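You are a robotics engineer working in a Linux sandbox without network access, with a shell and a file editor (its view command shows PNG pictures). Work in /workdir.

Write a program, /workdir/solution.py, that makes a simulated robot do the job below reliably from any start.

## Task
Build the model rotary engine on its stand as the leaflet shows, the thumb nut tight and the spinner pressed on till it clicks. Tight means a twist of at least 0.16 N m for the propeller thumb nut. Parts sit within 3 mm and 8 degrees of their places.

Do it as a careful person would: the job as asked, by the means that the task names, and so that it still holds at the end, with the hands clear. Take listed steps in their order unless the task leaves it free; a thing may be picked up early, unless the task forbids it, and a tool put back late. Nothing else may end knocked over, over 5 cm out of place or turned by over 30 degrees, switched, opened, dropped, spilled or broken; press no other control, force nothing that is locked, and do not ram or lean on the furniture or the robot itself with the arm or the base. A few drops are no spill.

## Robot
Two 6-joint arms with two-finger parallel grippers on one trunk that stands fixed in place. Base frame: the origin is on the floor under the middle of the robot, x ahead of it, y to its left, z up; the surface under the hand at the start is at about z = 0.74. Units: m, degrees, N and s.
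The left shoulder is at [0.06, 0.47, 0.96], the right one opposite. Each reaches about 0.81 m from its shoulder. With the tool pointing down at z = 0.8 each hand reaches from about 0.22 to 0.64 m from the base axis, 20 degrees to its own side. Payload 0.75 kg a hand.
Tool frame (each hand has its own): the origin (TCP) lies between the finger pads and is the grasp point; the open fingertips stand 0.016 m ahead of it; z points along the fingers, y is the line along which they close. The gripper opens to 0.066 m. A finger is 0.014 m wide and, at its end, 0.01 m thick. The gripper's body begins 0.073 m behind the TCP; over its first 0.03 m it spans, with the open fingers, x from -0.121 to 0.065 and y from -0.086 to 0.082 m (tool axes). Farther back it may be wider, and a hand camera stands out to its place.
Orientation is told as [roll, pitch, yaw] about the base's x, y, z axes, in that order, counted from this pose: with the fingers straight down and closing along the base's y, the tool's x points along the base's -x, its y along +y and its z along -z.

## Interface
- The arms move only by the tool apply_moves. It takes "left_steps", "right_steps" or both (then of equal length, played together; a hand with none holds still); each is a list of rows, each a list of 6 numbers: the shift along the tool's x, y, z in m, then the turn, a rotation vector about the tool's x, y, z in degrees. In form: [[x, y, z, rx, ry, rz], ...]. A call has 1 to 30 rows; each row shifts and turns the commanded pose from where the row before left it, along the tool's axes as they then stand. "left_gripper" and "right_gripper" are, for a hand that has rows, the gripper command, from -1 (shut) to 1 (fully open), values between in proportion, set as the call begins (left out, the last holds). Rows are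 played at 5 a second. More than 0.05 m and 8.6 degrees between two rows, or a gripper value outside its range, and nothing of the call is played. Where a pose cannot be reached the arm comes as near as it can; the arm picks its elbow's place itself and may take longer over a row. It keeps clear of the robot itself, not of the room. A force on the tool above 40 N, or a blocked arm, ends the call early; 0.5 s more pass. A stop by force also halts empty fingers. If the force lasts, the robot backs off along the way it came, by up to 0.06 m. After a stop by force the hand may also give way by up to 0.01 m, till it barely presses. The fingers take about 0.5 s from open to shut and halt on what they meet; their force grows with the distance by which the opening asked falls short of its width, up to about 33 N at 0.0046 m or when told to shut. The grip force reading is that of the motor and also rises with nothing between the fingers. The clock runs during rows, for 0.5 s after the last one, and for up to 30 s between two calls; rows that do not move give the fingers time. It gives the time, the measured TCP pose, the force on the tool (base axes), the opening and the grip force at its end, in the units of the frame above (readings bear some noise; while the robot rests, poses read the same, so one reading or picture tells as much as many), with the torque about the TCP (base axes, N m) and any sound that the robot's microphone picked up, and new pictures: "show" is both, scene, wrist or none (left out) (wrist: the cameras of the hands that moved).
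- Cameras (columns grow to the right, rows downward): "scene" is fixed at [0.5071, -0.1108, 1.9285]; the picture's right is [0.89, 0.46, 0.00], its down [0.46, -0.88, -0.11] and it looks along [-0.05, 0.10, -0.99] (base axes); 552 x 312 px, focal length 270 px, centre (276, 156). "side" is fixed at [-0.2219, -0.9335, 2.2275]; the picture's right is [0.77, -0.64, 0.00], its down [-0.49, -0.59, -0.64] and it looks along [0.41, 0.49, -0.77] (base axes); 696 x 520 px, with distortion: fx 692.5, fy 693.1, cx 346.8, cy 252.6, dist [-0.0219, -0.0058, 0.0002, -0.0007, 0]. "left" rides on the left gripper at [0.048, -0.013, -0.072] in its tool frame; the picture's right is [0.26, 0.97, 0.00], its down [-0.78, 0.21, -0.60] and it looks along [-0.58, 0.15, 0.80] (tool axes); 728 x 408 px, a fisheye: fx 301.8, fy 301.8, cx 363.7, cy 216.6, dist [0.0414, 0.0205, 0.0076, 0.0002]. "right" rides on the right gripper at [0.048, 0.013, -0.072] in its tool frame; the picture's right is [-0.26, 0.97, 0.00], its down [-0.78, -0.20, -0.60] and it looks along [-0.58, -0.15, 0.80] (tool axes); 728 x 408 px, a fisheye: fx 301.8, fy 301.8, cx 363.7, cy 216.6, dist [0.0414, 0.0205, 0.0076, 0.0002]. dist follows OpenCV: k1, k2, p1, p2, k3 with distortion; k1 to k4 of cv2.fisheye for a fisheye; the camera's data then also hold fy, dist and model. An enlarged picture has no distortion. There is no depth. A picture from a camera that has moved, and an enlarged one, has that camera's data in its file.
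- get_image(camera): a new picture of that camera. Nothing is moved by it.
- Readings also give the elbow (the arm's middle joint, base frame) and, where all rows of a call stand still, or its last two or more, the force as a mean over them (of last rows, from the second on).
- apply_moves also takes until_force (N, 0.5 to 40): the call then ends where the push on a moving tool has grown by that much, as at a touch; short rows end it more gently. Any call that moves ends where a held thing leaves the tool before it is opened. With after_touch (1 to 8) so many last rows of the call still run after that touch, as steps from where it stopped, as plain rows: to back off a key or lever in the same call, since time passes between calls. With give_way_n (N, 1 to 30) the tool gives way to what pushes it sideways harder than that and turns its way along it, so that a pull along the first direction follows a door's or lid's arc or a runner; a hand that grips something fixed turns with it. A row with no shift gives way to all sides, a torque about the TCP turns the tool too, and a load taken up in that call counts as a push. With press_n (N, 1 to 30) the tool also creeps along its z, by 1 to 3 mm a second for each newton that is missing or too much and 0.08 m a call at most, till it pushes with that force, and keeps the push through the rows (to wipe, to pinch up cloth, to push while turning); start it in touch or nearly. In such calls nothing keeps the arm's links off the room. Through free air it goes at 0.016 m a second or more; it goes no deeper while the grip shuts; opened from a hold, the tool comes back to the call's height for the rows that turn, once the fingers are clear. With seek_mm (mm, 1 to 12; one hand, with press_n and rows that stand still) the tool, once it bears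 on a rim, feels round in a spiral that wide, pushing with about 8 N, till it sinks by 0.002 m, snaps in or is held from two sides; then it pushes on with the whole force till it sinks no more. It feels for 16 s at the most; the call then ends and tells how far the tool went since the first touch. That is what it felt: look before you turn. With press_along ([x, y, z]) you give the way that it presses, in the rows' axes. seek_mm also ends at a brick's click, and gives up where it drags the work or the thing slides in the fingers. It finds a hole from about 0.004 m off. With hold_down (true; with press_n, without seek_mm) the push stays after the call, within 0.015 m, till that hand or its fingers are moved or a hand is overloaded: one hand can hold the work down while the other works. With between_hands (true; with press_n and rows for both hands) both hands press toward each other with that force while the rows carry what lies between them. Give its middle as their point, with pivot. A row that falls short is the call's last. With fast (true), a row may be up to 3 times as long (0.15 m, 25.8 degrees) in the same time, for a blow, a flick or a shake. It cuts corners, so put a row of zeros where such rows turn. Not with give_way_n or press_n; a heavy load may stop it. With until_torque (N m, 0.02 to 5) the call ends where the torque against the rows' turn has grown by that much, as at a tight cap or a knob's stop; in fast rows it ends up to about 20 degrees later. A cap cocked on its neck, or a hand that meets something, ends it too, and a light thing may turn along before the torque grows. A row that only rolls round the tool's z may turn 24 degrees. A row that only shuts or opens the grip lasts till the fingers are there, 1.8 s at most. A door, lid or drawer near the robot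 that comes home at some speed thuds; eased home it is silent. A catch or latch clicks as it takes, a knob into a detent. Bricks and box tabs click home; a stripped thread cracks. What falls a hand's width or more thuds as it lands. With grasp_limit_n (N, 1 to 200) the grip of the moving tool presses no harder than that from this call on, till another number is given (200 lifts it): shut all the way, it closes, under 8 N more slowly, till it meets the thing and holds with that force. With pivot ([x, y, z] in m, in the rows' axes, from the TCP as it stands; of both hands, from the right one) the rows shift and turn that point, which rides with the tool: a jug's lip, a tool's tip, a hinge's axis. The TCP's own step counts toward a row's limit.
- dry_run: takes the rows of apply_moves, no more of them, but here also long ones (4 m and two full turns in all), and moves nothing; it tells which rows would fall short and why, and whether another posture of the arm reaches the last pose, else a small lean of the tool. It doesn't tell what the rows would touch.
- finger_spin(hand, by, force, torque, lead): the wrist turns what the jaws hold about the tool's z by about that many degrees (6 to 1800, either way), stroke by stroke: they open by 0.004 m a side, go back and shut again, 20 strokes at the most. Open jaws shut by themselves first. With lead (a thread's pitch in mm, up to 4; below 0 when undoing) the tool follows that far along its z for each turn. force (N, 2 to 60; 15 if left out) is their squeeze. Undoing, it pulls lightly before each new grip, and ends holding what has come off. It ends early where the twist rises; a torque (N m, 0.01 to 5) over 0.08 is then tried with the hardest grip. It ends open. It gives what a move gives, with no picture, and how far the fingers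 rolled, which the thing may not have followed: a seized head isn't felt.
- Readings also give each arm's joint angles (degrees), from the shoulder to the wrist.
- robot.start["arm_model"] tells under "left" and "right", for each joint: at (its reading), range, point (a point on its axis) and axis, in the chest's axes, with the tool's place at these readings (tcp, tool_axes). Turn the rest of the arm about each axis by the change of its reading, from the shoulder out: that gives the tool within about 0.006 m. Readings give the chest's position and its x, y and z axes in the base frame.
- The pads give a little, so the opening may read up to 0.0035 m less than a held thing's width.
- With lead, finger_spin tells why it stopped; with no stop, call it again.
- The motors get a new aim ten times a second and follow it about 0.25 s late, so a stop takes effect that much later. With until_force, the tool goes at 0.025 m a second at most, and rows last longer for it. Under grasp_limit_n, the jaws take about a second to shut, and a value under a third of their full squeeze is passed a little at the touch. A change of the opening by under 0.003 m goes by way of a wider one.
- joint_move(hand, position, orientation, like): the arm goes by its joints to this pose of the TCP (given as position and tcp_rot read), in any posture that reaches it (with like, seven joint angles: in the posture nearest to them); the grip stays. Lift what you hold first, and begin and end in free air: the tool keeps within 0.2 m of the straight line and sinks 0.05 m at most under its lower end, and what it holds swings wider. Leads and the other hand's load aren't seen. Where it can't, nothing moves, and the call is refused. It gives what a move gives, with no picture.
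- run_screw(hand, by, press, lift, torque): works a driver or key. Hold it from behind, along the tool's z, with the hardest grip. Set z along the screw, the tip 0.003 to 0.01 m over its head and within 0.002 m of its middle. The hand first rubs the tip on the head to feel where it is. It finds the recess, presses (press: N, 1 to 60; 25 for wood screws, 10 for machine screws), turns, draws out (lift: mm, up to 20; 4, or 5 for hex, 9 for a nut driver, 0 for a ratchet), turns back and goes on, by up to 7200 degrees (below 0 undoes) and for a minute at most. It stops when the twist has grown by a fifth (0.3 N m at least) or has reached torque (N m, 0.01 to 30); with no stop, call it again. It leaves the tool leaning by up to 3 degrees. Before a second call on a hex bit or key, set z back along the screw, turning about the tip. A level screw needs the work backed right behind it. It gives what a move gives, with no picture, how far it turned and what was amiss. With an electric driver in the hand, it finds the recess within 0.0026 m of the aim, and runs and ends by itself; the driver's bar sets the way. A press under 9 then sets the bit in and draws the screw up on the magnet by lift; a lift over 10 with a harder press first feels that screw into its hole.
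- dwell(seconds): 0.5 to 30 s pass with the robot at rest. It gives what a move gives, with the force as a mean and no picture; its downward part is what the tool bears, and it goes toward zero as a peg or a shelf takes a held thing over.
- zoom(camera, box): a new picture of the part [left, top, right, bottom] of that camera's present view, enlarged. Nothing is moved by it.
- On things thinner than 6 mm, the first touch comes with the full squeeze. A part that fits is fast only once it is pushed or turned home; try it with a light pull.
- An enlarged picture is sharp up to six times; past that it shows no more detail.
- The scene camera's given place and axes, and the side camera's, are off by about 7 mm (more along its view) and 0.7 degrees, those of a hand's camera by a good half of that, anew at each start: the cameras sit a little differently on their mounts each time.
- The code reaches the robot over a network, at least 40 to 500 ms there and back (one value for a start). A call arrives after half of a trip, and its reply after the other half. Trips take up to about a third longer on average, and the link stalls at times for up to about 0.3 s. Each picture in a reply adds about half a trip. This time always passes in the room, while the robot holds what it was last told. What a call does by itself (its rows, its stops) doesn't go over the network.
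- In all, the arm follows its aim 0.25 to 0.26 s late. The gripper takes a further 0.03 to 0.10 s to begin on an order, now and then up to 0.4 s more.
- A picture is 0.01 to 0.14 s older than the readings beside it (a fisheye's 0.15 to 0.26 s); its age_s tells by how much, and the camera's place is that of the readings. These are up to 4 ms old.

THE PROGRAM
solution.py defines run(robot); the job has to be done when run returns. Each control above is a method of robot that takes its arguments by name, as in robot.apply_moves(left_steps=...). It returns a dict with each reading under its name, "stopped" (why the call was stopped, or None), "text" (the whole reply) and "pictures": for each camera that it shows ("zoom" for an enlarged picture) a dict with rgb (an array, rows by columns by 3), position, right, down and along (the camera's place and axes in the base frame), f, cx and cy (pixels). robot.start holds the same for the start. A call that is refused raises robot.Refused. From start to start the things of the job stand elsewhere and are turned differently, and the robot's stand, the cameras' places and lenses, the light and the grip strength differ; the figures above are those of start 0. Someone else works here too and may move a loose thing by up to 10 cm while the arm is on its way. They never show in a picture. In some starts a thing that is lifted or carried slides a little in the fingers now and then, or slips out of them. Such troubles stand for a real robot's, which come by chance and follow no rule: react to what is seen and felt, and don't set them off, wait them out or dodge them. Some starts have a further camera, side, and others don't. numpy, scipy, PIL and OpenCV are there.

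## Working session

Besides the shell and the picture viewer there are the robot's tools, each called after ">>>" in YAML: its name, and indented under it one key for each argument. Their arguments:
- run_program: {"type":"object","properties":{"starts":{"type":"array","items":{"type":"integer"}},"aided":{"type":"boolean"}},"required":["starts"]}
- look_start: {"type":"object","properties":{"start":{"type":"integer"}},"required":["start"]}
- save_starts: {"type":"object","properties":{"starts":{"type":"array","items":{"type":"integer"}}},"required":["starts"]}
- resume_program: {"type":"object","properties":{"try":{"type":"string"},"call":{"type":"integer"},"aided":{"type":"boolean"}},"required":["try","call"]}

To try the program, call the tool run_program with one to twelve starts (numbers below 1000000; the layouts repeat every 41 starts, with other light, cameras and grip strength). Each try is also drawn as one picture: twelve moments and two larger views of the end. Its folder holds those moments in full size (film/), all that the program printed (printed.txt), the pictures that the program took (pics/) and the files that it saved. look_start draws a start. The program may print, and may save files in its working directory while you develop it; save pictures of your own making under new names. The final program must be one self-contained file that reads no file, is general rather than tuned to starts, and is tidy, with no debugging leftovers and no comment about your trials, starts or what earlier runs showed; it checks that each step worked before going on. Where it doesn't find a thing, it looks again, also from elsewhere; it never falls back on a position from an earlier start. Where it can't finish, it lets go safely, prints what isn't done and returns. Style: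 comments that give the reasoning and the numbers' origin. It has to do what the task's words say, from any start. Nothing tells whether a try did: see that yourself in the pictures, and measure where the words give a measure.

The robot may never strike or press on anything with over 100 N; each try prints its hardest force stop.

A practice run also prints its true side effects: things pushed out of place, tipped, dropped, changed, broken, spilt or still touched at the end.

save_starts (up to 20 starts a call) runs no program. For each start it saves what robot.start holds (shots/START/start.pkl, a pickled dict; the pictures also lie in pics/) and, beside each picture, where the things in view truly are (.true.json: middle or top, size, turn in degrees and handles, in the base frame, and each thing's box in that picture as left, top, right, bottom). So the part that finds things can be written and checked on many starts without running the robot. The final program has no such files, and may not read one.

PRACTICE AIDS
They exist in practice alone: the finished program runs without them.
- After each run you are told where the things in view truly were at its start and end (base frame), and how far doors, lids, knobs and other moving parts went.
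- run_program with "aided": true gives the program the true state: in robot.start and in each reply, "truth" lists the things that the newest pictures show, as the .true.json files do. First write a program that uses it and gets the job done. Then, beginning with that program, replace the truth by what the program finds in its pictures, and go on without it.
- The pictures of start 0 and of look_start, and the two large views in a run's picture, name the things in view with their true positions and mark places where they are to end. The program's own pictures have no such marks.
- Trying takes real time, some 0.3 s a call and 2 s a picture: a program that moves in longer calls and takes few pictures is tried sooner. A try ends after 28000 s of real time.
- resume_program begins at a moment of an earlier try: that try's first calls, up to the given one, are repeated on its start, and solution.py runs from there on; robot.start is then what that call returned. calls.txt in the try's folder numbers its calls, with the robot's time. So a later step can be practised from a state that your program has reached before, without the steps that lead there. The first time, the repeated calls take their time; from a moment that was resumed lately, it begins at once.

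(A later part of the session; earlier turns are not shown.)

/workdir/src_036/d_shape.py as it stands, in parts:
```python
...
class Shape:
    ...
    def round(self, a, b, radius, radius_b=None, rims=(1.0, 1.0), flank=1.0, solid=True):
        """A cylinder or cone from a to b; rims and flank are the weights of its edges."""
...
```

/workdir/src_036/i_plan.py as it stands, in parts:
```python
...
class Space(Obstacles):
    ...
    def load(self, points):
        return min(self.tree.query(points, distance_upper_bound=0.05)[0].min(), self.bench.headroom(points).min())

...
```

View /workdir/v/a.png

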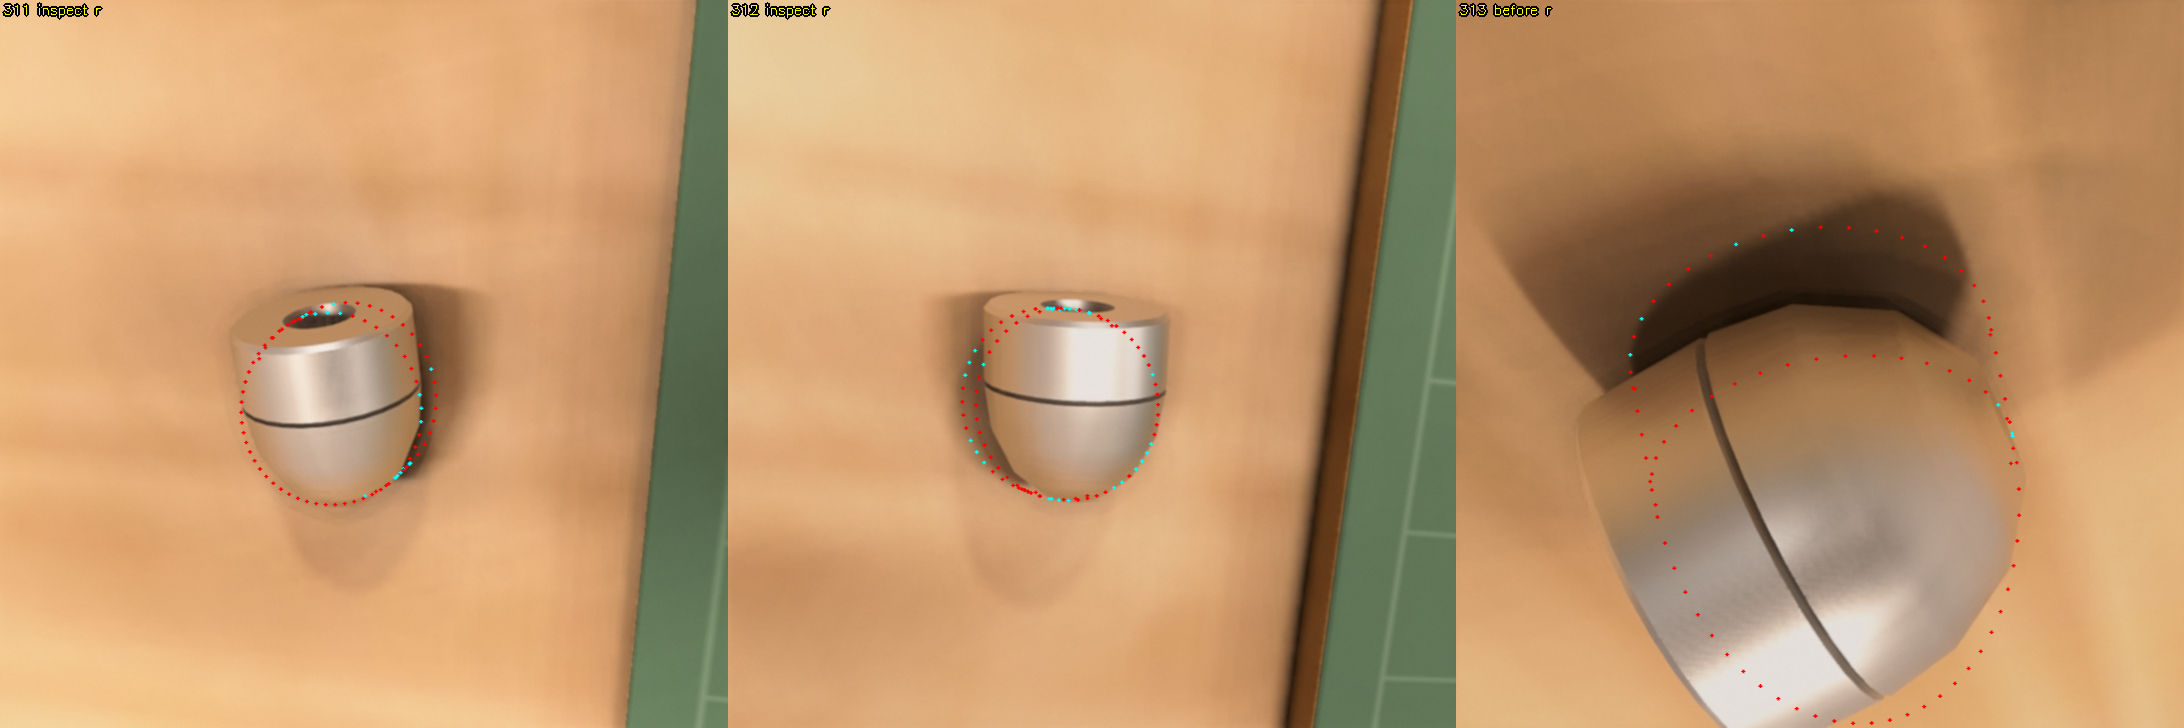

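```bash
cd /workdir && cat src/g_find.py; python3 -c "
import json
for t in json.load(open('shots/28/pics/000_scene.true.json'))['things']:
    if 'spinner' in t['name']: print(t)
"
```

```text
from f_survey import *

# ---------------------------------------------------------------- finding things in pictures

# Colours against the mat's in the same picture, which takes out the light and the camera's cast:
# log(red / green), log(blue / green), their spreads, and the range of log(green).
COLOURS = {'steel': (0.28, 0.21, 0.10, 0.10, 0.15, 1.5), 'dark': (0.28, 0.20, 0.10, 0.10, -3, -0.2),
           'grey': (0.28, 0.22, 0.13, 0.13, -3, 1.5), 'paper': (0.28, 0.17, 0.10, 0.12, 0.2, 1.5),
           'red': (1.0, 0.09, 0.22, 0.12, -1.2, 0.3), 'copper': (0.85, -0.36, 0.18, 0.2, -0.9, 0.5),
           'wood': (0.72, -0.03, 0.22, 0.15, -0.9, 0.35), 'brass': (0.42, -0.7, 0.15, 0.3, -0.4, 1.0),
           'bright brass': (0.36, -0.52, 0.17, 0.32, -0.5, 1.2), 'pine': (0.48, -0.22, 0.12, 0.14, -0.3, 0.8),
           'dull brass': (0.58, -1.0, 0.16, 0.25, -0.9, 0.3), 'mirrored mat': (0.05, 0.08, 0.25, 0.25, -3, -0.95)}
MAT_COLOUR = np.array([100.0, 128.0, 101.0])       # for a picture with no mat in it


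def likeness(view, rgb, colour):
    """How well pixels of a view match a named colour, from 0 to 1. Polished metal may glare white."""
    if not hasattr(view, 'mat_colour'):
        pixels = view.rgb[::4, ::4].reshape(-1, 3)
        green = pixels[is_mat(pixels)]
        view.mat_colour = np.median(green, 0) if len(green) > 500 else MAT_COLOUR
    tone = np.log((rgb + 4.0) / (view.mat_colour + 4))
    u, v, du, dv, low, high = COLOURS[colour]
    light = tone[..., 1]
    match = np.exp(-0.5 * (((tone[..., 0] - light - u) / du) ** 2 + ((tone[..., 2] - light - v) / dv) ** 2
                           + ((light - np.clip(light, low, high)) / 0.15) ** 2))
    if colour == 'bright brass':        # tilted, it no longer mirrors the lamps
        match = np.maximum(match, likeness(view, rgb, 'dull brass'))
    return np.maximum(match, 0.6 * (rgb[..., :2].min(-1) > 240)) if colour == 'steel' or 'brass' in colour else match


# The polished spinner mirrors the mat at its rim, and shows best by the lamps' glints, which fade outward.
GLINT_HEIGHT, GLINT_RINGS = 18 * MM, (2, 6, 10.5)


def glint(rings):
    """A score from the log brightness on those three rings."""
    return 2 * np.minimum(rings[0] - rings[1], 1.5 * (rings[1] - rings[2]))


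def own_fingers(view):
    """The fingers in the camera's frame."""
    if not hasattr(view, 'fingers'):
        view.fingers = Shape().add(fingers_shape(view.opening), inv(view.pose) @ view.tool, edges=False)
    return view.fingers


def cover_of(view, others):
    """All that may hide a thing, in the camera's frame: the fingers, and other shapes, each given with its pose."""
    cover = Shape().add(own_fingers(view))
    for shape, T in others:
        cover.add(shape, inv(view.pose) @ T, edges=False)
    return cover


def shows(view, points):
    """Which points are in the picture and clear of the fingers."""
    p = apply(inv(view.pose), points)
    return view.inside(view.project(p), 2) & (p[:, 2] > 0.02) & ~own_fingers(view).hides(p, np.zeros(3), 2 * MM)


def colours_at(view, points):
    pixels = np.clip(view.project(apply(inv(view.pose), points)), 0, view.size - 1).astype(int)
    return view.rgb[pixels[:, 1], pixels[:, 0]]


class Thing:
    """A thing's pose in the mat's frame, with its covariance."""

    def __init__(self, kind, T, spread):
        self.kind, self.pose, self.spread = kind, T, spread
        self.share, self.placed = 0.0, False

    @property
    def middle(self):
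        return apply(self.pose, self.kind.middle)

    @property
    def tilt(self):
        return np.arccos(np.clip(self.pose[2, 2], -1, 1))

    def cloud(self):
        return apply(self.pose, self.kind.cloud)

    def measure(self, view, reach=3 * MM, others=(), shape=None, about=None):
        """Takes in one picture, as a Kalman filter does. Returns the share of the edges found.

        about is the middle of what the picture shows of the thing.
        """
        to_camera, cover = inv(view.pose), cover_of(view, others)
        about = self.middle if about is None else about
        # What a single picture gets wrong, however sharp it is: depth and lean most of all.
        ray, lever = about - view.pose[:3, 3], np.eye(6)
        lever[:3, 3:] = np.cross(np.eye(3), about - self.pose[:3, 3])
        own = lever @ spread_of([0.15 * MM, 0.15 * MM, self.kind.blur * norm(ray)], np.array([0.6, 0.6, 0.25]) * DEG,
                                np.column_stack([*square_to(unit(ray)), unit(ray)])) @ lever.T
        B, prior = np.kron(np.eye(2), to_camera[:3, :3]), self.spread + own + view.doubt
        T, H, share = fit_shape(view, shape or self.kind.sketch, to_camera @ self.pose, B @ prior @ B.T, reach, cover)
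        gain = self.spread @ np.linalg.inv(prior)
        learnt = prior - np.linalg.inv(np.linalg.inv(prior) + B.T @ H @ B)
        self.pose = nudged(self.pose, gain @ gap(self.pose, view.pose @ T))
        self.spread = self.spread - gain @ learnt @ gain.T
        return share

    def slide_to_fit(self, views, others, ways, reach, pull=0.03):
        """Tries shifts along one or two ways, and makes the one at which the pictures show most of the edges.

        A shift by the whole reach must gain the share pull.
        """
        pitch = max(MM / 3, reach / 27)
        shifts = np.array(list(itertools.product(np.arange(-reach, reach + pitch / 3, pitch), repeat=len(ways)))) @ ways
        shares = np.mean([shares_shifted(view, self.kind.sketch, inv(view.pose) @ self.pose, shifts @ view.pose[:3, :3],
                                         pitch, cover_of(view, hiding)) for view, hiding in zip(views, others)], 0)
        self.pose = shifted(self.pose, shifts[np.argmax(shares - pull * (norm(shifts) / reach) ** 2)])
        best = np.argmax(shares); log('   slid', shifts[best] / MM, '%.2f next %.2f' % (shares[best], shares[norm(shifts - shifts[best]) > 1.5 * MM].max()), level=2)  #dev

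    def seen(self, views, T=None, width=1 * MM, shape=None, others=None):
        """The share of its edges that the pictures show. others gives for each of them what else may hide it."""
        T, shape = self.pose if T is None else T, shape or self.kind.sketch
        covers = map(cover_of, views, others) if others else map(own_fingers, views)
        return np.mean([share_seen(view, shape, inv(view.pose) @ T, width, cover) for view, cover in zip(views, covers)])

    def fit(self, views, reach=4 * MM):
        """Fits to several pictures, coarsely and then finely, and notes how much of the thing they show."""
        spread = self.spread
        for step in (reach, reach / 2):
            self.spread = spread
            for view in views:
                self.measure(view, step)
        self.share = self.seen(views, width=0.8 * MM)
        return self

    def colour_match(self, views):
        kind = self.kind
        if kind is SPINNER:     # its edges are faint, so a good glint counts for more than a full match
            circle = apply(self.pose, Z * GLINT_HEIGHT) + np.multiply.outer(GLINT_RINGS, radial(np.arange(24) * 15 * DEG)) * MM
            rings = [[np.log(colours_at(view, points)[:, 2] + 20.0).mean() for points in circle] for view in views]
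            return np.clip(4 * glint(np.mean(rings, 0)), 0, 1.6)
        ring = kind.radius * radial(np.arange(36) * 10 * DEG)
        points = apply(self.pose, ring * (0.8 if kind is RING else 0.6) + Z * kind.height)
        if kind is PEG:         # its top may be pale with a lamp's glare
            points = apply(self.pose, 0.7 * ring + Z * kind.height * (np.arange(36)[:, None] % 4 + 1) / 4)
        match = np.mean([np.percentile(likeness(view, colours_at(view, points), kind.colour), 65) for view in views])
        return np.clip(0.2 + 1.3 * match, 0.55 * (kind is WASHER and self.tilt > 30 * DEG), 1)       # it then mirrors the mat


class Plan:
    """A view flattened onto a level plane, a millimetre to the pixel, for sliding templates over."""

    HEIGHT = 10 * MM

    def __init__(self, view, low, high):
        self.view = view
        rays = view.rays(view.size * [[0, 0], [0, 1], [1, 0], [1, 1]]) @ view.pose[:3, :3].T
        corners = view.pose[:2, 3] + rays[:, :2] * (view.pose[2, 3] - self.HEIGHT) / np.maximum(-rays[:, 2:], 0.4)
        self.origin = np.maximum(corners.min(0), low)
        count = np.maximum((np.minimum(corners.max(0), high) - self.origin) / MM, 8).astype(int)
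        points = np.stack(np.broadcast_arrays(*np.ix_(*map(np.arange, count)), 0), -1) * MM + [*self.origin, self.HEIGHT]
        coarse = points[::4, ::4]
        valid = shows(view, coarse.reshape(-1, 3)).reshape(coarse.shape[:2]).astype(np.float32)
        self.valid = cv2.erode(cv2.resize(valid, tuple(count[::-1])), np.ones((5, 5), np.uint8))
        blur = max(0.4 * view.f * MM / view.pose[2, 3], 0.5)
        self.rgb = cv2.remap(cv2.GaussianBlur(view.rgb, (0, 0), blur),
                             view.project(apply(inv(view.pose), points)).astype(np.float32), None, cv2.INTER_LINEAR)
        light = np.log(self.rgb.astype(np.float32) + 20)
        gx, gy = (cv2.Sobel(light, -1, i, 1 - i, scale=1 / 8) for i in (0, 1))
        power = (gx ** 2 + gy ** 2).sum(2) + 0.08 ** 2
        # Edges by twice their direction, so that dark on light and light on dark agree.
        self.edges = [part.sum(2) / power * self.valid for part in (gx ** 2 - gy ** 2, 2 * gx * gy)]

    def mean(self, field, kernel):
        return cv2.filter2D(field, -1, (kernel / np.abs(kernel).sum()).astype(np.float32), borderType=cv2.BORDER_CONSTANT)

    def colour(self, name):
        return likeness(self.view, self.rgb, name).astype(np.float32) * self.valid

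    def round_score(self, kind):
        radius = kind.radius / MM
        x, y = np.mgrid[(slice(-int(radius) - 8, int(radius) + 9),) * 2]
        r, angle = np.hypot(x, y), 2 * np.arctan2(y, x)

        def circle(at):
            band = np.exp(-0.5 * ((r - at) / (0.5 + 0.02 * at)) ** 2)
            return 2 / np.pi * sum(self.mean(e, band * wave(angle)) for e, wave in zip(self.edges, (np.cos, np.sin)))

        inner = {RING: 16.4, STAND: 0, PEG: 0, PEDESTAL: 0}.get(kind, BORE)
        face, colour = (r > inner + bool(inner)) & (r < 0.9 * radius), self.colour(kind.colour)
        score = self.mean(colour, face * 1.0) - 0.7 * self.mean(colour, ((r > radius + 3) & (r < radius + 8)) * 1.0)
        return 0.4 * score + (0.4 * circle(radius) + 0.2 * circle(inner) if inner else 0.6 * circle(radius))

    def glint_score(self):
        r = np.hypot(*np.mgrid[-13:14, -13:14])
        light = np.log(self.rgb[..., 2].astype(np.float32) + 20)
        return (glint([self.mean(light, (np.abs(r - at) < 2) * 1.0) for at in GLINT_RINGS])
                * cv2.erode(self.valid, np.uint8(r < 12), borderValue=0) * (self.mean(self.colour('steel'), (r < 4) * 1.0) > 0.3))

    def cylinder_score(self):
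        """The best score over all directions, and that direction; worked out at half the resolution."""
        x, y = 2 * np.mgrid[-18:19, -18:19]
        grey = cv2.resize(self.colour('grey'), None, fx=0.5, fy=0.5, interpolation=cv2.INTER_AREA)
        angles, scores = np.arange(0, 180, 10) * DEG, []
        for angle in angles:
            along, across = np.abs(x * np.cos(angle) + y * np.sin(angle)), np.abs(y * np.cos(angle) - x * np.sin(angle))
            scores.append(2.4 * self.mean(grey, sum(weight * mask / mask.sum() for weight, mask in (
                (1, (along < 25) & (across < 9)), (-1, (along < 25) & (across > 12) & (across < 17)),
                (-0.4, (along > 29) & (along < 34) & (across < 9))))))
        size = self.valid.shape[::-1]
        return (cv2.resize(np.max(scores, 0), size, interpolation=cv2.INTER_CUBIC),
                cv2.resize(angles[np.argmax(scores, 0)], size, interpolation=cv2.INTER_NEAREST))

    def peaks(self, kind):
        """Likely places of a kind, each as its score, the place of its top's middle, and a direction."""
        score, angle = self.cylinder_score() if kind is CYLINDER else (self.glint_score() if kind is SPINNER else self.round_score(kind), None)
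        eye, least, found = self.view.pose[:3, 3], 0.17 if kind is WASHER else 0.25, []
        for i, j in zip(*np.nonzero((score > least) & (score >= cv2.dilate(score, np.ones((15, 15), np.uint8))))):
            ray = np.r_[self.origin + np.array([i, j]) * MM, self.HEIGHT] - eye
            found.append((score[i, j], eye, ray, 0 if angle is None else angle[i, j]))
        return found


class Patch:
    """The part of a view round a cylinder, as votes for and against each pixel's being grey, or brass."""

    def __init__(self, view, point):
        self.view, self.to_camera = view, inv(view.pose)
        p = apply(self.to_camera, point)
        self.zoom = 2.5 * p[2] / MM / view.f        # to 2.5 pixels a millimetre
        self.corner = view.project(p) - 130 / self.zoom
        grid = (self.corner + np.stack(np.meshgrid(*[np.arange(260)] * 2), -1) / self.zoom).astype(np.float32)
        rgb = cv2.remap(cv2.GaussianBlur(view.rgb, (0, 0), max(0.4 / self.zoom, 0.5)), grid, None, cv2.INTER_LINEAR)
        valid = view.inside(grid) & (self.mask(own_fingers(view).solids, np.eye(4)) == 0)
        grey = np.maximum(np.minimum(3 * likeness(view, rgb, 'grey'), 2), 1.6 * likeness(view, rgb, 'mirrored mat'))
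        self.grey = (grey - 1).astype(np.float32) * valid
        self.brass = (2 * likeness(view, rgb, 'brass')).astype(np.float32) * valid

    def mask(self, solids, T):
        mask = np.zeros((260, 260), np.uint8)
        for *_, corners in solids:
            pixels = np.clip((self.view.project(apply(T, corners)) - self.corner) * self.zoom, -2000, 2000)
            cv2.fillConvexPoly(mask, cv2.convexHull(np.int32(pixels * 16)), 1, shift=4)
        return mask

    def score(self, T):
        """About 1 where the cylinder's outline holds just the grey, and its spark plug lies on brass."""
        *body, plug = CYLINDER.sketch.solids
        body, plug = self.mask(body, self.to_camera @ T), self.mask([plug], self.to_camera @ T)
        return (np.sum(self.grey[body > 0]) + 4 * np.sum(self.brass[plug > body])) / (1050 * 2.5 ** 2)

    def merit(self, T):
        """From 0 to 1: grey inside the outline and not round it, and brass at the plug."""
        *body, plug = CYLINDER.sketch.solids
        body, plug = self.mask(body, self.to_camera @ T), self.mask([plug], self.to_camera @ T)
        near, far = (cv2.dilate(body, np.ones((n, n), np.uint8)) for n in (7, 25))
        if not body.any():
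            return 0.0
        brass = np.sum(self.brass[cv2.dilate(plug, np.ones((5, 5), np.uint8)) > 0]) / 100
        return (self.grey[body > 0].mean() - self.grey[far > near].mean()) / 2 * np.clip(0.75 + brass, 0, 1)


RESTING = spread_of([3 * MM, 3 * MM, 0.4 * MM], [0.4 * DEG, 0.4 * DEG, 5 * DEG])
LEANING = spread_of([4 * MM, 4 * MM, 5 * MM], [9 * DEG, 9 * DEG, 5 * DEG])


def best_turn(thing, views, angles, axis=Z, width=1.2 * MM):
    """Turns a thing about one of its axes by the angle at which the pictures show most of it."""
    thing.pose = max((thing.pose @ spun(axis * angle) for angle in angles), key=lambda T: thing.seen(views, T, width))


def climb(score, T, moves, sizes):
    """Tries moves of falling size on a pose for as long as they raise its score."""
    best = score(T)
    for size in sizes:
        for _ in range(8):
            before = best
            for move in moves:
                for way in (size, -size):
                    trial = move(T, way)
                    value = score(trial)
                    if value > best:
                        best, T = value, trial
                        break
            if best == before:
                break
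    return best, T


def fit_cylinder(views, guesses, exact=False):
    """A cylinder by its outline, since its many fins lead the edges astray.

    exact, for close views from two sides, goes on to its lean, its roll, and then all its edges.
    """
    centre = pose(X * 28 * MM)
    patches = [Patch(view, (guesses[0] @ centre)[:3, 3]) for view in views]

    def outline(T):
        return np.mean([patch.score(T) for patch in patches])

    def slide(way):
        return lambda T, by: shifted(T, way(T) * by * MM)

    def swing(axis):
        return lambda T, by: nudged(T @ centre, np.r_[0, 0, 0, axis(T) * by * 2 * DEG]) @ inv(centre)

    def across(T):
        return unit(np.cross(Z, T[:3, 0]))

    def unrolled(T):
        return pose(T[:3, 3], np.column_stack([T[:3, 0], across(T), np.cross(T[:3, 0], across(T))]))

    def refined(T):
        fit = Thing(CYLINDER, T, None)
        for shape, reach in ((CYLINDER_ENDS, 2 * MM), (CYLINDER.shape, 1 * MM)):
            fit.spread = spread_of(1.5 * MM, [5 * DEG, 3 * DEG, 2 * DEG], fit.pose[:3, :3])
            for view in views:
                fit.measure(view, reach, shape=shape)
        fit.share = fit.seen(views, width=0.6 * MM)
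        return fit

    level = [slide(lambda T: T[:3, 0]), slide(across), swing(lambda T: Z)]
    flat = max((climb(outline, T, level, (3, 1)) for T in guesses), key=lambda fit: fit[0])[1]
    thing = Thing(CYLINDER, flat, LEANING)
    if exact:
        _, T = climb(outline, flat, level + [slide(lambda T: unit(T[:3, 3] - views[0].pose[:3, 3])), swing(across)], (3, 1.5, 0.7))
        rolls = [unrolled(T) @ spun(X * angle) for angle in np.arange(-135, 136, 7.5) * DEG]
        fits = [refined(max(rolls, key=lambda T: 3 * outline(T) + thing.seen(views, T, 1 * MM, CYLINDER_ENDS)))]
        if fits[0].share < 0.6:     # a hidden or shiny end may have misled the outline, so the edges get their own try
            seeds = [unrolled(base) @ pose(X * along * MM, turn(X * roll * DEG))
                     for base in (flat, flat @ centre @ spun(Z * np.pi) @ inv(centre), T) for along in range(-12, 13, 2) for roll in range(-90, 91, 45)]
            seeds.sort(key=lambda T: -thing.seen(views, T, 1.5 * MM, CYLINDER_ENDS))
            fits += [refined(T) for T in seeds[:4]]
        thing = max(fits, key=lambda fit: fit.share)
    thing.share = max(patch.merit(thing.pose) for patch in patches)
    return thing


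def identify(kind, views, eye, ray, angle, floors):
    """The best fit of a kind that lies along a ray, either resting level on one of the floors or leaning."""
    height = GLINT_HEIGHT if kind is SPINNER else kind.height
    tops = [eye + ray * (floor + height - eye[2]) / ray[2] for floor in floors]
    if kind is CYLINDER:
        return fit_cylinder(views, [pose(top - 27 * MM * radial(way), turn(Z * way))
                                    for top in tops for way in (angle, angle + np.pi)])
    tries = []
    for top in tops:
        thing = Thing(kind, pose(top - Z * height), RESTING)
        if kind.fold:
            best_turn(thing, views[:2], np.arange(0, 360 / kind.fold, 3) * DEG, width=2 * MM)
        if kind is SPINNER:     # the glint lies to the side of the lamps
            thing.slide_to_fit(views, [()] * len(views), np.array([X, Y]), 8 * MM)
        tries.append(thing.fit(views, (2 if kind is SPINNER else 4) * MM))
    best = max(tries, key=lambda thing: thing.share)
    if kind.fold == 3 and kind is not STAND:        # spokes and slots come every 40 degrees, the holes every 120
        best_turn(best, views, NINTHS[:3])
    best = Thing(kind, best.pose, RESTING).fit(views, 2 * MM)
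    if kind in (STAND, SPINNER, PEG, PEDESTAL):
        return best
    leaning = [Thing(kind, best.pose, LEANING).fit(views, 6 * MM)]
    # It may lie over the mat's edge or on another thing, so other leans, and heights along the ray, are tried too.
    # A small disc may even lean steeply, and the ray then meets its middle and not its top.
    coloured = best.colour_match(views) > 0.5
    groups = [(height, {9: (-6, 0, 6, 12), 18: (-5, 1, 7, 13, 19), 30: (-2, 4, 10, 16, 22)})] * int(coloured)
    groups += [(height / 2, {36: (-3, 3, 9), 46: (-2, 5, 12)})] * int(kind is WASHER or coloured and kind in (NUT, BOSS))
    for met, ups in groups:
        if max(thing.share for thing in leaning + [best]) < 0.68:
            for way in radial(heading(best.pose) + np.arange(8) * 45 * DEG):
                seeds = [pose(eye + ray * (met + up * MM - eye[2]) / ray[2], turn(way * lean * DEG)) @ pose(-Z * met, best.pose[:3, :3])
                         for lean in ups for up in ups[lean]]
                leaning.append(Thing(kind, max(seeds, key=lambda T: best.seen(views[:2], T, 1.5 * MM)), LEANING).fit(views, 4 * MM))
            leaning.append(Thing(kind, max(leaning, key=lambda thing: thing.share).pose, LEANING).fit(views, 3 * MM))
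    for thing in leaning:       # a fit in mid-air is that of a larger thing farther off
        thing.share -= max(thing.cloud()[:, 2].min() - 16 * MM, 0) / (50 * MM)
    leaning = max(leaning, key=lambda thing: thing.share)
    return leaning if leaning.share > best.share + 0.05 else best


def best_views(views, point, radius, count=3):
    """The views that show most of a round patch, the steepest and nearest first."""
    rim = point + radius * radial(np.arange(12) * 30 * DEG)
    shares = [shows(view, rim).mean() * (unit(view.pose[:3, 3] - point)[2] > 0.55) for view in views]
    ranked = sorted(zip(shares, views), key=lambda s: -s[0] + norm(s[1].pose[:3, 3] - point))
    return [view for share, view in ranked if share > 0.8 * max(shares) > 0][:count]
```

```bash
cd /workdir && python3 -c "
import json,glob,collections
seen=collections.defaultdict(dict)
for f in glob.glob('shots/*/pics/*.true.json'):
    s=int(f.split('/')[1])%41
    for t in json.load(open(f))['things']:
        n=t['name']
        if 'cylinder' in n or 'tilt' not in t: continue
        seen[n][s]=(t['tilt'],[round(x*1000) for x in t['centre']])
for n,d in seen.items():
    if len(d)>8: print(n,len(d),'missing',[s for s in range(41) if s not in d][:14],{s:v for s,v in d.items() if v[0]>20})
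" | cut -c1-420; grep -n -i -A6 "^SPINNER" src/e_parts.py; cat src/l_top.py
```

```text
mounting ring 40 missing [40] {}
intake pipe ring 40 missing [40] {}
crankcase 40 missing [40] {}
crankcase cover 40 missing [40] {}
push rod ring 40 missing [40] {}
propeller boss 40 missing [40] {14: (21, [420, -413, 751]), 31: (21, [443, -362, 752])}
wooden propeller 40 missing [40] {5: (31, [376, -216, 764])}
191:SPINNER = Kind('spinner', SpinnerShape(), 'steel', 11, 7.5, 0, 143.7)
192-PEG = Kind('peg', peg_shape(3.5, 8), 'pine', 3.5, 8)
193-PEDESTAL = Kind('pedestal', peg_shape(9, 9), 'pine', 9, 9)
194-
195-TIP = np.array([3.3, 0, 16.3]) * MM       # the middle of the fingertips' edge in the tool's frame
196-TIP_WIDTH = 10.4 * MM
197-PAD_WIDTH = 14 * MM                       # what touches is a little wider, and centred on the tool's axis
from k_build import *

# ---------------------------------------------------------------- the thumb nut and the spinner

THREAD_TOP, PITCH = 135 * MM, 1.25 * MM     # where the nut meets the thread, and how far a turn takes it
NUT_OPENING = 44 * MM
TIGHT = 0.24            # N m: half as much again as is asked, yet within what the weakest grip can hold
LIGHT_GRIP = 12         # N: slips at about 0.15 N m, so that a quick stroke can't overtighten

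Swing = collections.namedtuple('Swing', 'arm grasp yaws')


class Finisher(Builder):
    """The shaft is beyond the reach of an upright hand, so a slanting hand swings round the nut, stroke by stroke."""

    def centred(self, height, yaw=0.0):
        return pose(self.stand.pose[:3, 3] * [1, 1, 0] + Z * height, turn(Z * yaw))

    def best_swing(self):
        """The hand, the grasp and the falling yaws that give the longest strokes, high or low on the thread."""
        options, yaws = [], np.arange(220, -221, -5) * DEG
        for arm, pitch, flip in itertools.product(self.arms, np.arange(0, 51, 5) * DEG, (0, np.pi)):
            grasp = gripping(np.array([9 * np.sin(pitch), 0, 4 + 5 * np.sin(pitch)]) * MM, turn(-Y * pitch) @ HAND_DOWN @ turn(Z * flip))
            poses = np.array([[self.centred(height, yaw) @ grasp for yaw in yaws] for height in (NUT.seat, SHAFT_TOP * MM)])
            good = np.all(arm.strain(poses) < 3, 0)
            good[1:] &= np.abs(np.diff(arm.rough(poses), axis=1)).max((0, 2)) < 12 * DEG
            space = Space(self.bench, arm, self.bench.all(NUT))
            good[good] = [space.hand(T, NUT_OPENING) > 1.5 * MM for T in poses[0][good]]
            run = max((list(run) for ok, run in itertools.groupby(range(len(yaws)), good.__getitem__) if ok), key=len, default=[])
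            spare = max(len(run) - 29, 0) // 2
            options.append(Swing(arm, grasp, yaws[run[spare:len(run) - spare]]))
        best = max(options, key=lambda swing: len(swing.yaws))
        if len(best.yaws) < 6:
            raise Trouble('no hand can turn the thumb nut')
        return best

    def height_of(self, thing, arm, low, high):
        """How high a part sits on the shaft, by one hand's camera; None if it doesn't show."""
        view = arm.zoom_on(np.concatenate([extent(Thing(thing.kind, self.centred(height), None), 10 * MM) for height in (low, high)]))
        hiding = self.occluders(view, thing)
        fit = Thing(thing.kind, self.centred((low + high) / 2), None)
        across = unit(np.cross(Z, view.pose[:3, 3] - fit.middle))
        fit.slide_to_fit([view], [hiding], np.array([Z, across]), max((high - low) / 2, 4 * MM))
        fit.spread = spread_of(0.5 * MM, 0.5 * DEG)
        share = fit.measure(view, 1 * MM, hiding)
        log('  height', thing.kind.name, (fit.pose[:3, 3] - self.stand.pose[:3, 3]) / MM, '%.2f' % share, level=1); show('h', view, fit)  #dev
        return fit.pose[2, 3] if share > 0.45 else None

    def bring_nut(self):
        goals = [Goal(self.centred(THREAD_TOP, yaw), 0, 30 * MM) for yaw in np.arange(0, 360, 10) * DEG]
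        T = self.thread(self.fetch(NUT, goals), 6)
        self.slide_down(T)
        self.let_go(T)

    def stroke(self, nut, swing, yaws, grip, torque, most=np.inf):
        """Takes hold of the nut and turns it through some yaws, or till the twist has grown by a torque.

        With most, it goes a few degrees at a time, and also ends where the twist reads more than that.
        Returns the angle turned, and the twist last read, which counts as infinite if it stopped the turn.
        """
        arm, start = swing.arm, self.centred(nut.pose[2, 3], yaws[0]) @ swing.grasp

        def path(angles, lift=0.0):
            return [arm.toward(T, arm.rough(T)) for T in (self.centred(nut.pose[2, 3] + lift, yaw) @ swing.grasp for yaw in angles)]

        def yaw_now():
            return np.mean(swing.yaws) + wrap(heading(arm.tool() @ inv(swing.grasp)) - np.mean(swing.yaws))

        arm.follow(path(np.linspace(yaw_now(), yaws[0], int(abs(yaws[0] - yaw_now()) / (8 * DEG)) + 2)[1:], 4 * MM), still=1)
        if not arm.settle(start, 1.2 * MM, 1.5 * MM, 2 * DEG):
            arm.jump(arm.aim)       # a stop may have left the commanded pose elsewhere than it is reckoned
            arm.settle(start, 1.2 * MM, 1.5 * MM, 2 * DEG)
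        self.check(arm)
        before = gap(self.centred(nut.pose[2, 3], yaws[0]), arm.tool() @ inv(swing.grasp)) / U  #dev
        arm.send([], opening=0, still=4, grasp_limit_n=grip)
        width, tw = arm.opening, []  #dev
        rows = 4 if most < np.inf else len(yaws)
        for first in range(1, len(yaws), rows) if arm.opening > 2 * NUT.radius - 4.5 * MM else ():
            # Till the thread has caught, the nut needs a little push.
            arm.follow(path(yaws[first:first + rows]), push=-Z * (0.5 + self.bench.setbacks) * (nut.pose[2, 3] > THREAD_TOP - PITCH),
                       until_torque=torque)
            tw.append(arm.twist)  #dev
            if arm.stopped or arm.twist > most:
                break
        turned, twist = yaws[0] - yaw_now(), np.inf if 'torque' in (arm.stopped or '') else arm.twist
        log(' stroke %.0f' % (turned / DEG), twist, tw, 'op %.1f %.1f' % (width / MM, arm.opening / MM), before[:3], gap(self.centred(nut.pose[2, 3], yaw_now()), arm.tool() @ inv(swing.grasp))[:3] / MM, 'h %.2f' % (nut.pose[2, 3] / MM))  #dev
        held = arm.opening > 2 * NUT.radius - 5 * MM and (twist == np.inf or not arm.stopped)
        arm.follow([arm.q], opening=NUT_OPENING, still=2, grasp_limit_n=200)
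        if not held:
            raise Trouble('the fingers lose the thumb nut')
        return turned, twist

    def follow_nut(self, nut, arm):
        """Measures the nut's height with the watching camera, and its place with the working hand's."""
        height = self.height_of(nut, self.other(arm), nut.pose[2, 3] - 5 * MM, nut.pose[2, 3] + 3 * MM)
        nut.pose = self.centred(height or nut.pose[2, 3])
        self.find_model(nut, [arm.zoom_on(extent(nut, 12 * MM))], nut.middle, nut.pose, 5 * MM)
        return height

    def fit_nut(self):
        nut = self.deliver(self.bring_nut)
        swing = self.best_swing()
        arm, yaws = swing.arm, swing.yaws
        log('swing', arm.side, swing.grasp[:3, 2], yaws[[0, -1]] / DEG)  #dev
        poses = [self.centred(nut.pose[2, 3], yaw) @ swing.grasp for yaw in np.linspace(yaws[0], yaws[-1], 7)]
        self.go(arm, shifted(poses[0], 30 * MM * way_out(poses[0])), NUT_OPENING)
        self.watch(arm, extent(nut, 1 * MM), poses[::-1])
        self.take_bearings(arm)
        self.follow_nut(nut, arm)
        # Quick, light strokes till the nut is within a turn of its seat.
        free, turned, start = [], 0, nut.pose[2, 3]
        while nut.pose[2, 3] > NUT.seat + PITCH:
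            angle, twist = self.stroke(nut, swing, np.linspace(yaws[0], yaws[-1], int((yaws[0] - yaws[-1]) / (7 * DEG)) + 2), LIGHT_GRIP, 0.1)
            nut.pose, turned = shifted(nut.pose, -Z * PITCH * angle / (2 * np.pi)), turned + max(angle, 30 * DEG)
            free += [twist] * int(0 < twist < 0.2)
            self.follow_nut(nut, arm)
            if start - nut.pose[2, 3] < PITCH * (turned / (4 * np.pi) - 1):
                raise Trouble('the thumb nut does not run down the thread')
        # Slow, firm strokes till two in a row are stopped by the twist; the second must hardly turn.
        firm, stops = yaws[max(len(yaws) // 2 - 5, 0)] - np.arange(0, min(51 * DEG, yaws[0] - yaws[-1]), 2 * DEG), 0
        most = np.median(free + [0.11]) + TIGHT - 0.03      # the joints' friction shows in the reading of a free turn as well
        for _ in range(24):
            angle, twist = self.stroke(nut, swing, firm, 200, TIGHT, most)
            stops = stops + 1 if twist > most else 0
            self.follow_nut(nut, arm)
            if stops > 1 and angle < 25 * DEG and nut.pose[2, 3] < NUT.seat + SEATED:
                break
        else:
            raise Trouble('the thumb nut does not get tight')
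        self.probe(nut, swing, firm)  #dev
        self.shift(arm, 35 * MM * way_out(arm.tool()))
        self.pending = None

    def probe(self, *_): pass  #dev

    def clicked(self):
        """The spinner snaps as it goes home, and pops if it comes off again."""
        return [sound for sound in self.sounds if sound in ('snap', 'click', 'pop')][-1:] in (['snap'], ['click'])

    def press_spinner(self, T):
        """Presses the held spinner on, gently at first, and opens the fingers before they can draw it off again."""
        arm = self.holder
        for force in (1, 2, 3, 4, 6, 8, 11):
            if self.clicked():
                break
            arm.follow([arm.toward(self.tool_for(shifted(T, Z * max(self.above(T) - 2 * MM, 0))), arm.q)], push=-force * Z, still=2)
            log(' press', force, gap(T, self.carried().pose) / U)  #dev
            self.check(arm)
        arm.send([], opening=opening_for(SPINNER), still=3)
        self.let_go(T)

    def bring_spinner(self):
        goals = [Goal(self.centred(SPINNER.seat, yaw), 0, 24 * MM) for yaw in np.arange(0, 360, 10) * DEG]
        goal = self.fetch(SPINNER, goals)
        self.sounds.clear()
        self.press_spinner(self.thread(goal, 4, self.bench.all(NUT)[0]))

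    def fit_spinner(self):
        spinner = self.deliver(self.bring_spinner)
        if not self.clicked():
            move = choose(self.bench, self.arms, spinner, [Goal(self.seat(), 0, 0)])
            if move is None:
                raise Trouble('no hand can press the spinner on')
            self.grasp(move.arm, spinner, move.grasp)
            self.guide = shifted(self.seat(), Z * (SHAFT_TOP * MM - SPINNER.seat))
            self.press_spinner(self.seat())
            self.find_placed(False)
        if not self.clicked() or spinner.pose[2, 3] > SPINNER.seat + 3 * MM:
            raise Trouble('the spinner does not click on')
        self.pending = None

    # ---- the whole job

    def fit_cylinder(self, number):
        self.slots = self.slots or slot_order(self.bench, self.arms, self.bench.all(CRANKCASE)[0])
        self.fit(self.bring_cylinder, self.slots[number])

    def steps(self):
        """The leaflet's steps in their order, by name."""
        def discs(*kinds):
            return {kind.name: functools.partial(self.fit, self.bring_disc, kind) for kind in kinds}

        return {'room round the stand': self.clear_site, **discs(RING, INTAKE, CRANKCASE),
                **{'cylinder %d' % (n + 1): functools.partial(self.fit_cylinder, n) for n in range(9)},
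                **discs(COVER, PUSH_RODS, BOSS, PROPELLER, WASHER), NUT.name: self.fit_nut, SPINNER.name: self.fit_spinner}

    def stand_back(self):
        """Ends with both hands empty and away from the model, whatever went before."""
        for step in ([self.recover] * 2 + [self.lay_down_here] if self.holder else []) + [self.park]:
            try:
                step()
            except (Trouble, self.robot.Refused) as trouble:
                print('While standing back:', trouble)

    def lay_down_here(self):
        """The last resort for a held thing: it is lowered till it touches something, and let go."""
        if self.holder:
            self.holder.sink(shifted(self.holder.tool(), -Z * self.carried().cloud()[:, 2].min()))
            self.let_go(self.carried().pose)

    def park(self):
        for arm in sorted(self.arms, key=lambda arm: -arm.tool()[2, 3]) if self.bench else ():
            self.travel(arm, arm.solve(self.parking(arm)))


def run(robot):
    job = Finisher(robot)
    left = job.steps()
    try:
        job.survey_twice()
        save(job, 'survey')  #dev
        for name, step in list(left.items()):
            log('STEP', name)  #dev
            job.attempt(step)
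            del left[name]
            save(job, name.replace(' ', '_'))  #dev
        print('The engine is built.')
    except (Trouble, robot.Refused) as trouble:
        print('Stopped, because %s. Not done: %s.' % (trouble, ', '.join(left)))
    finally:
        job.stand_back()
```

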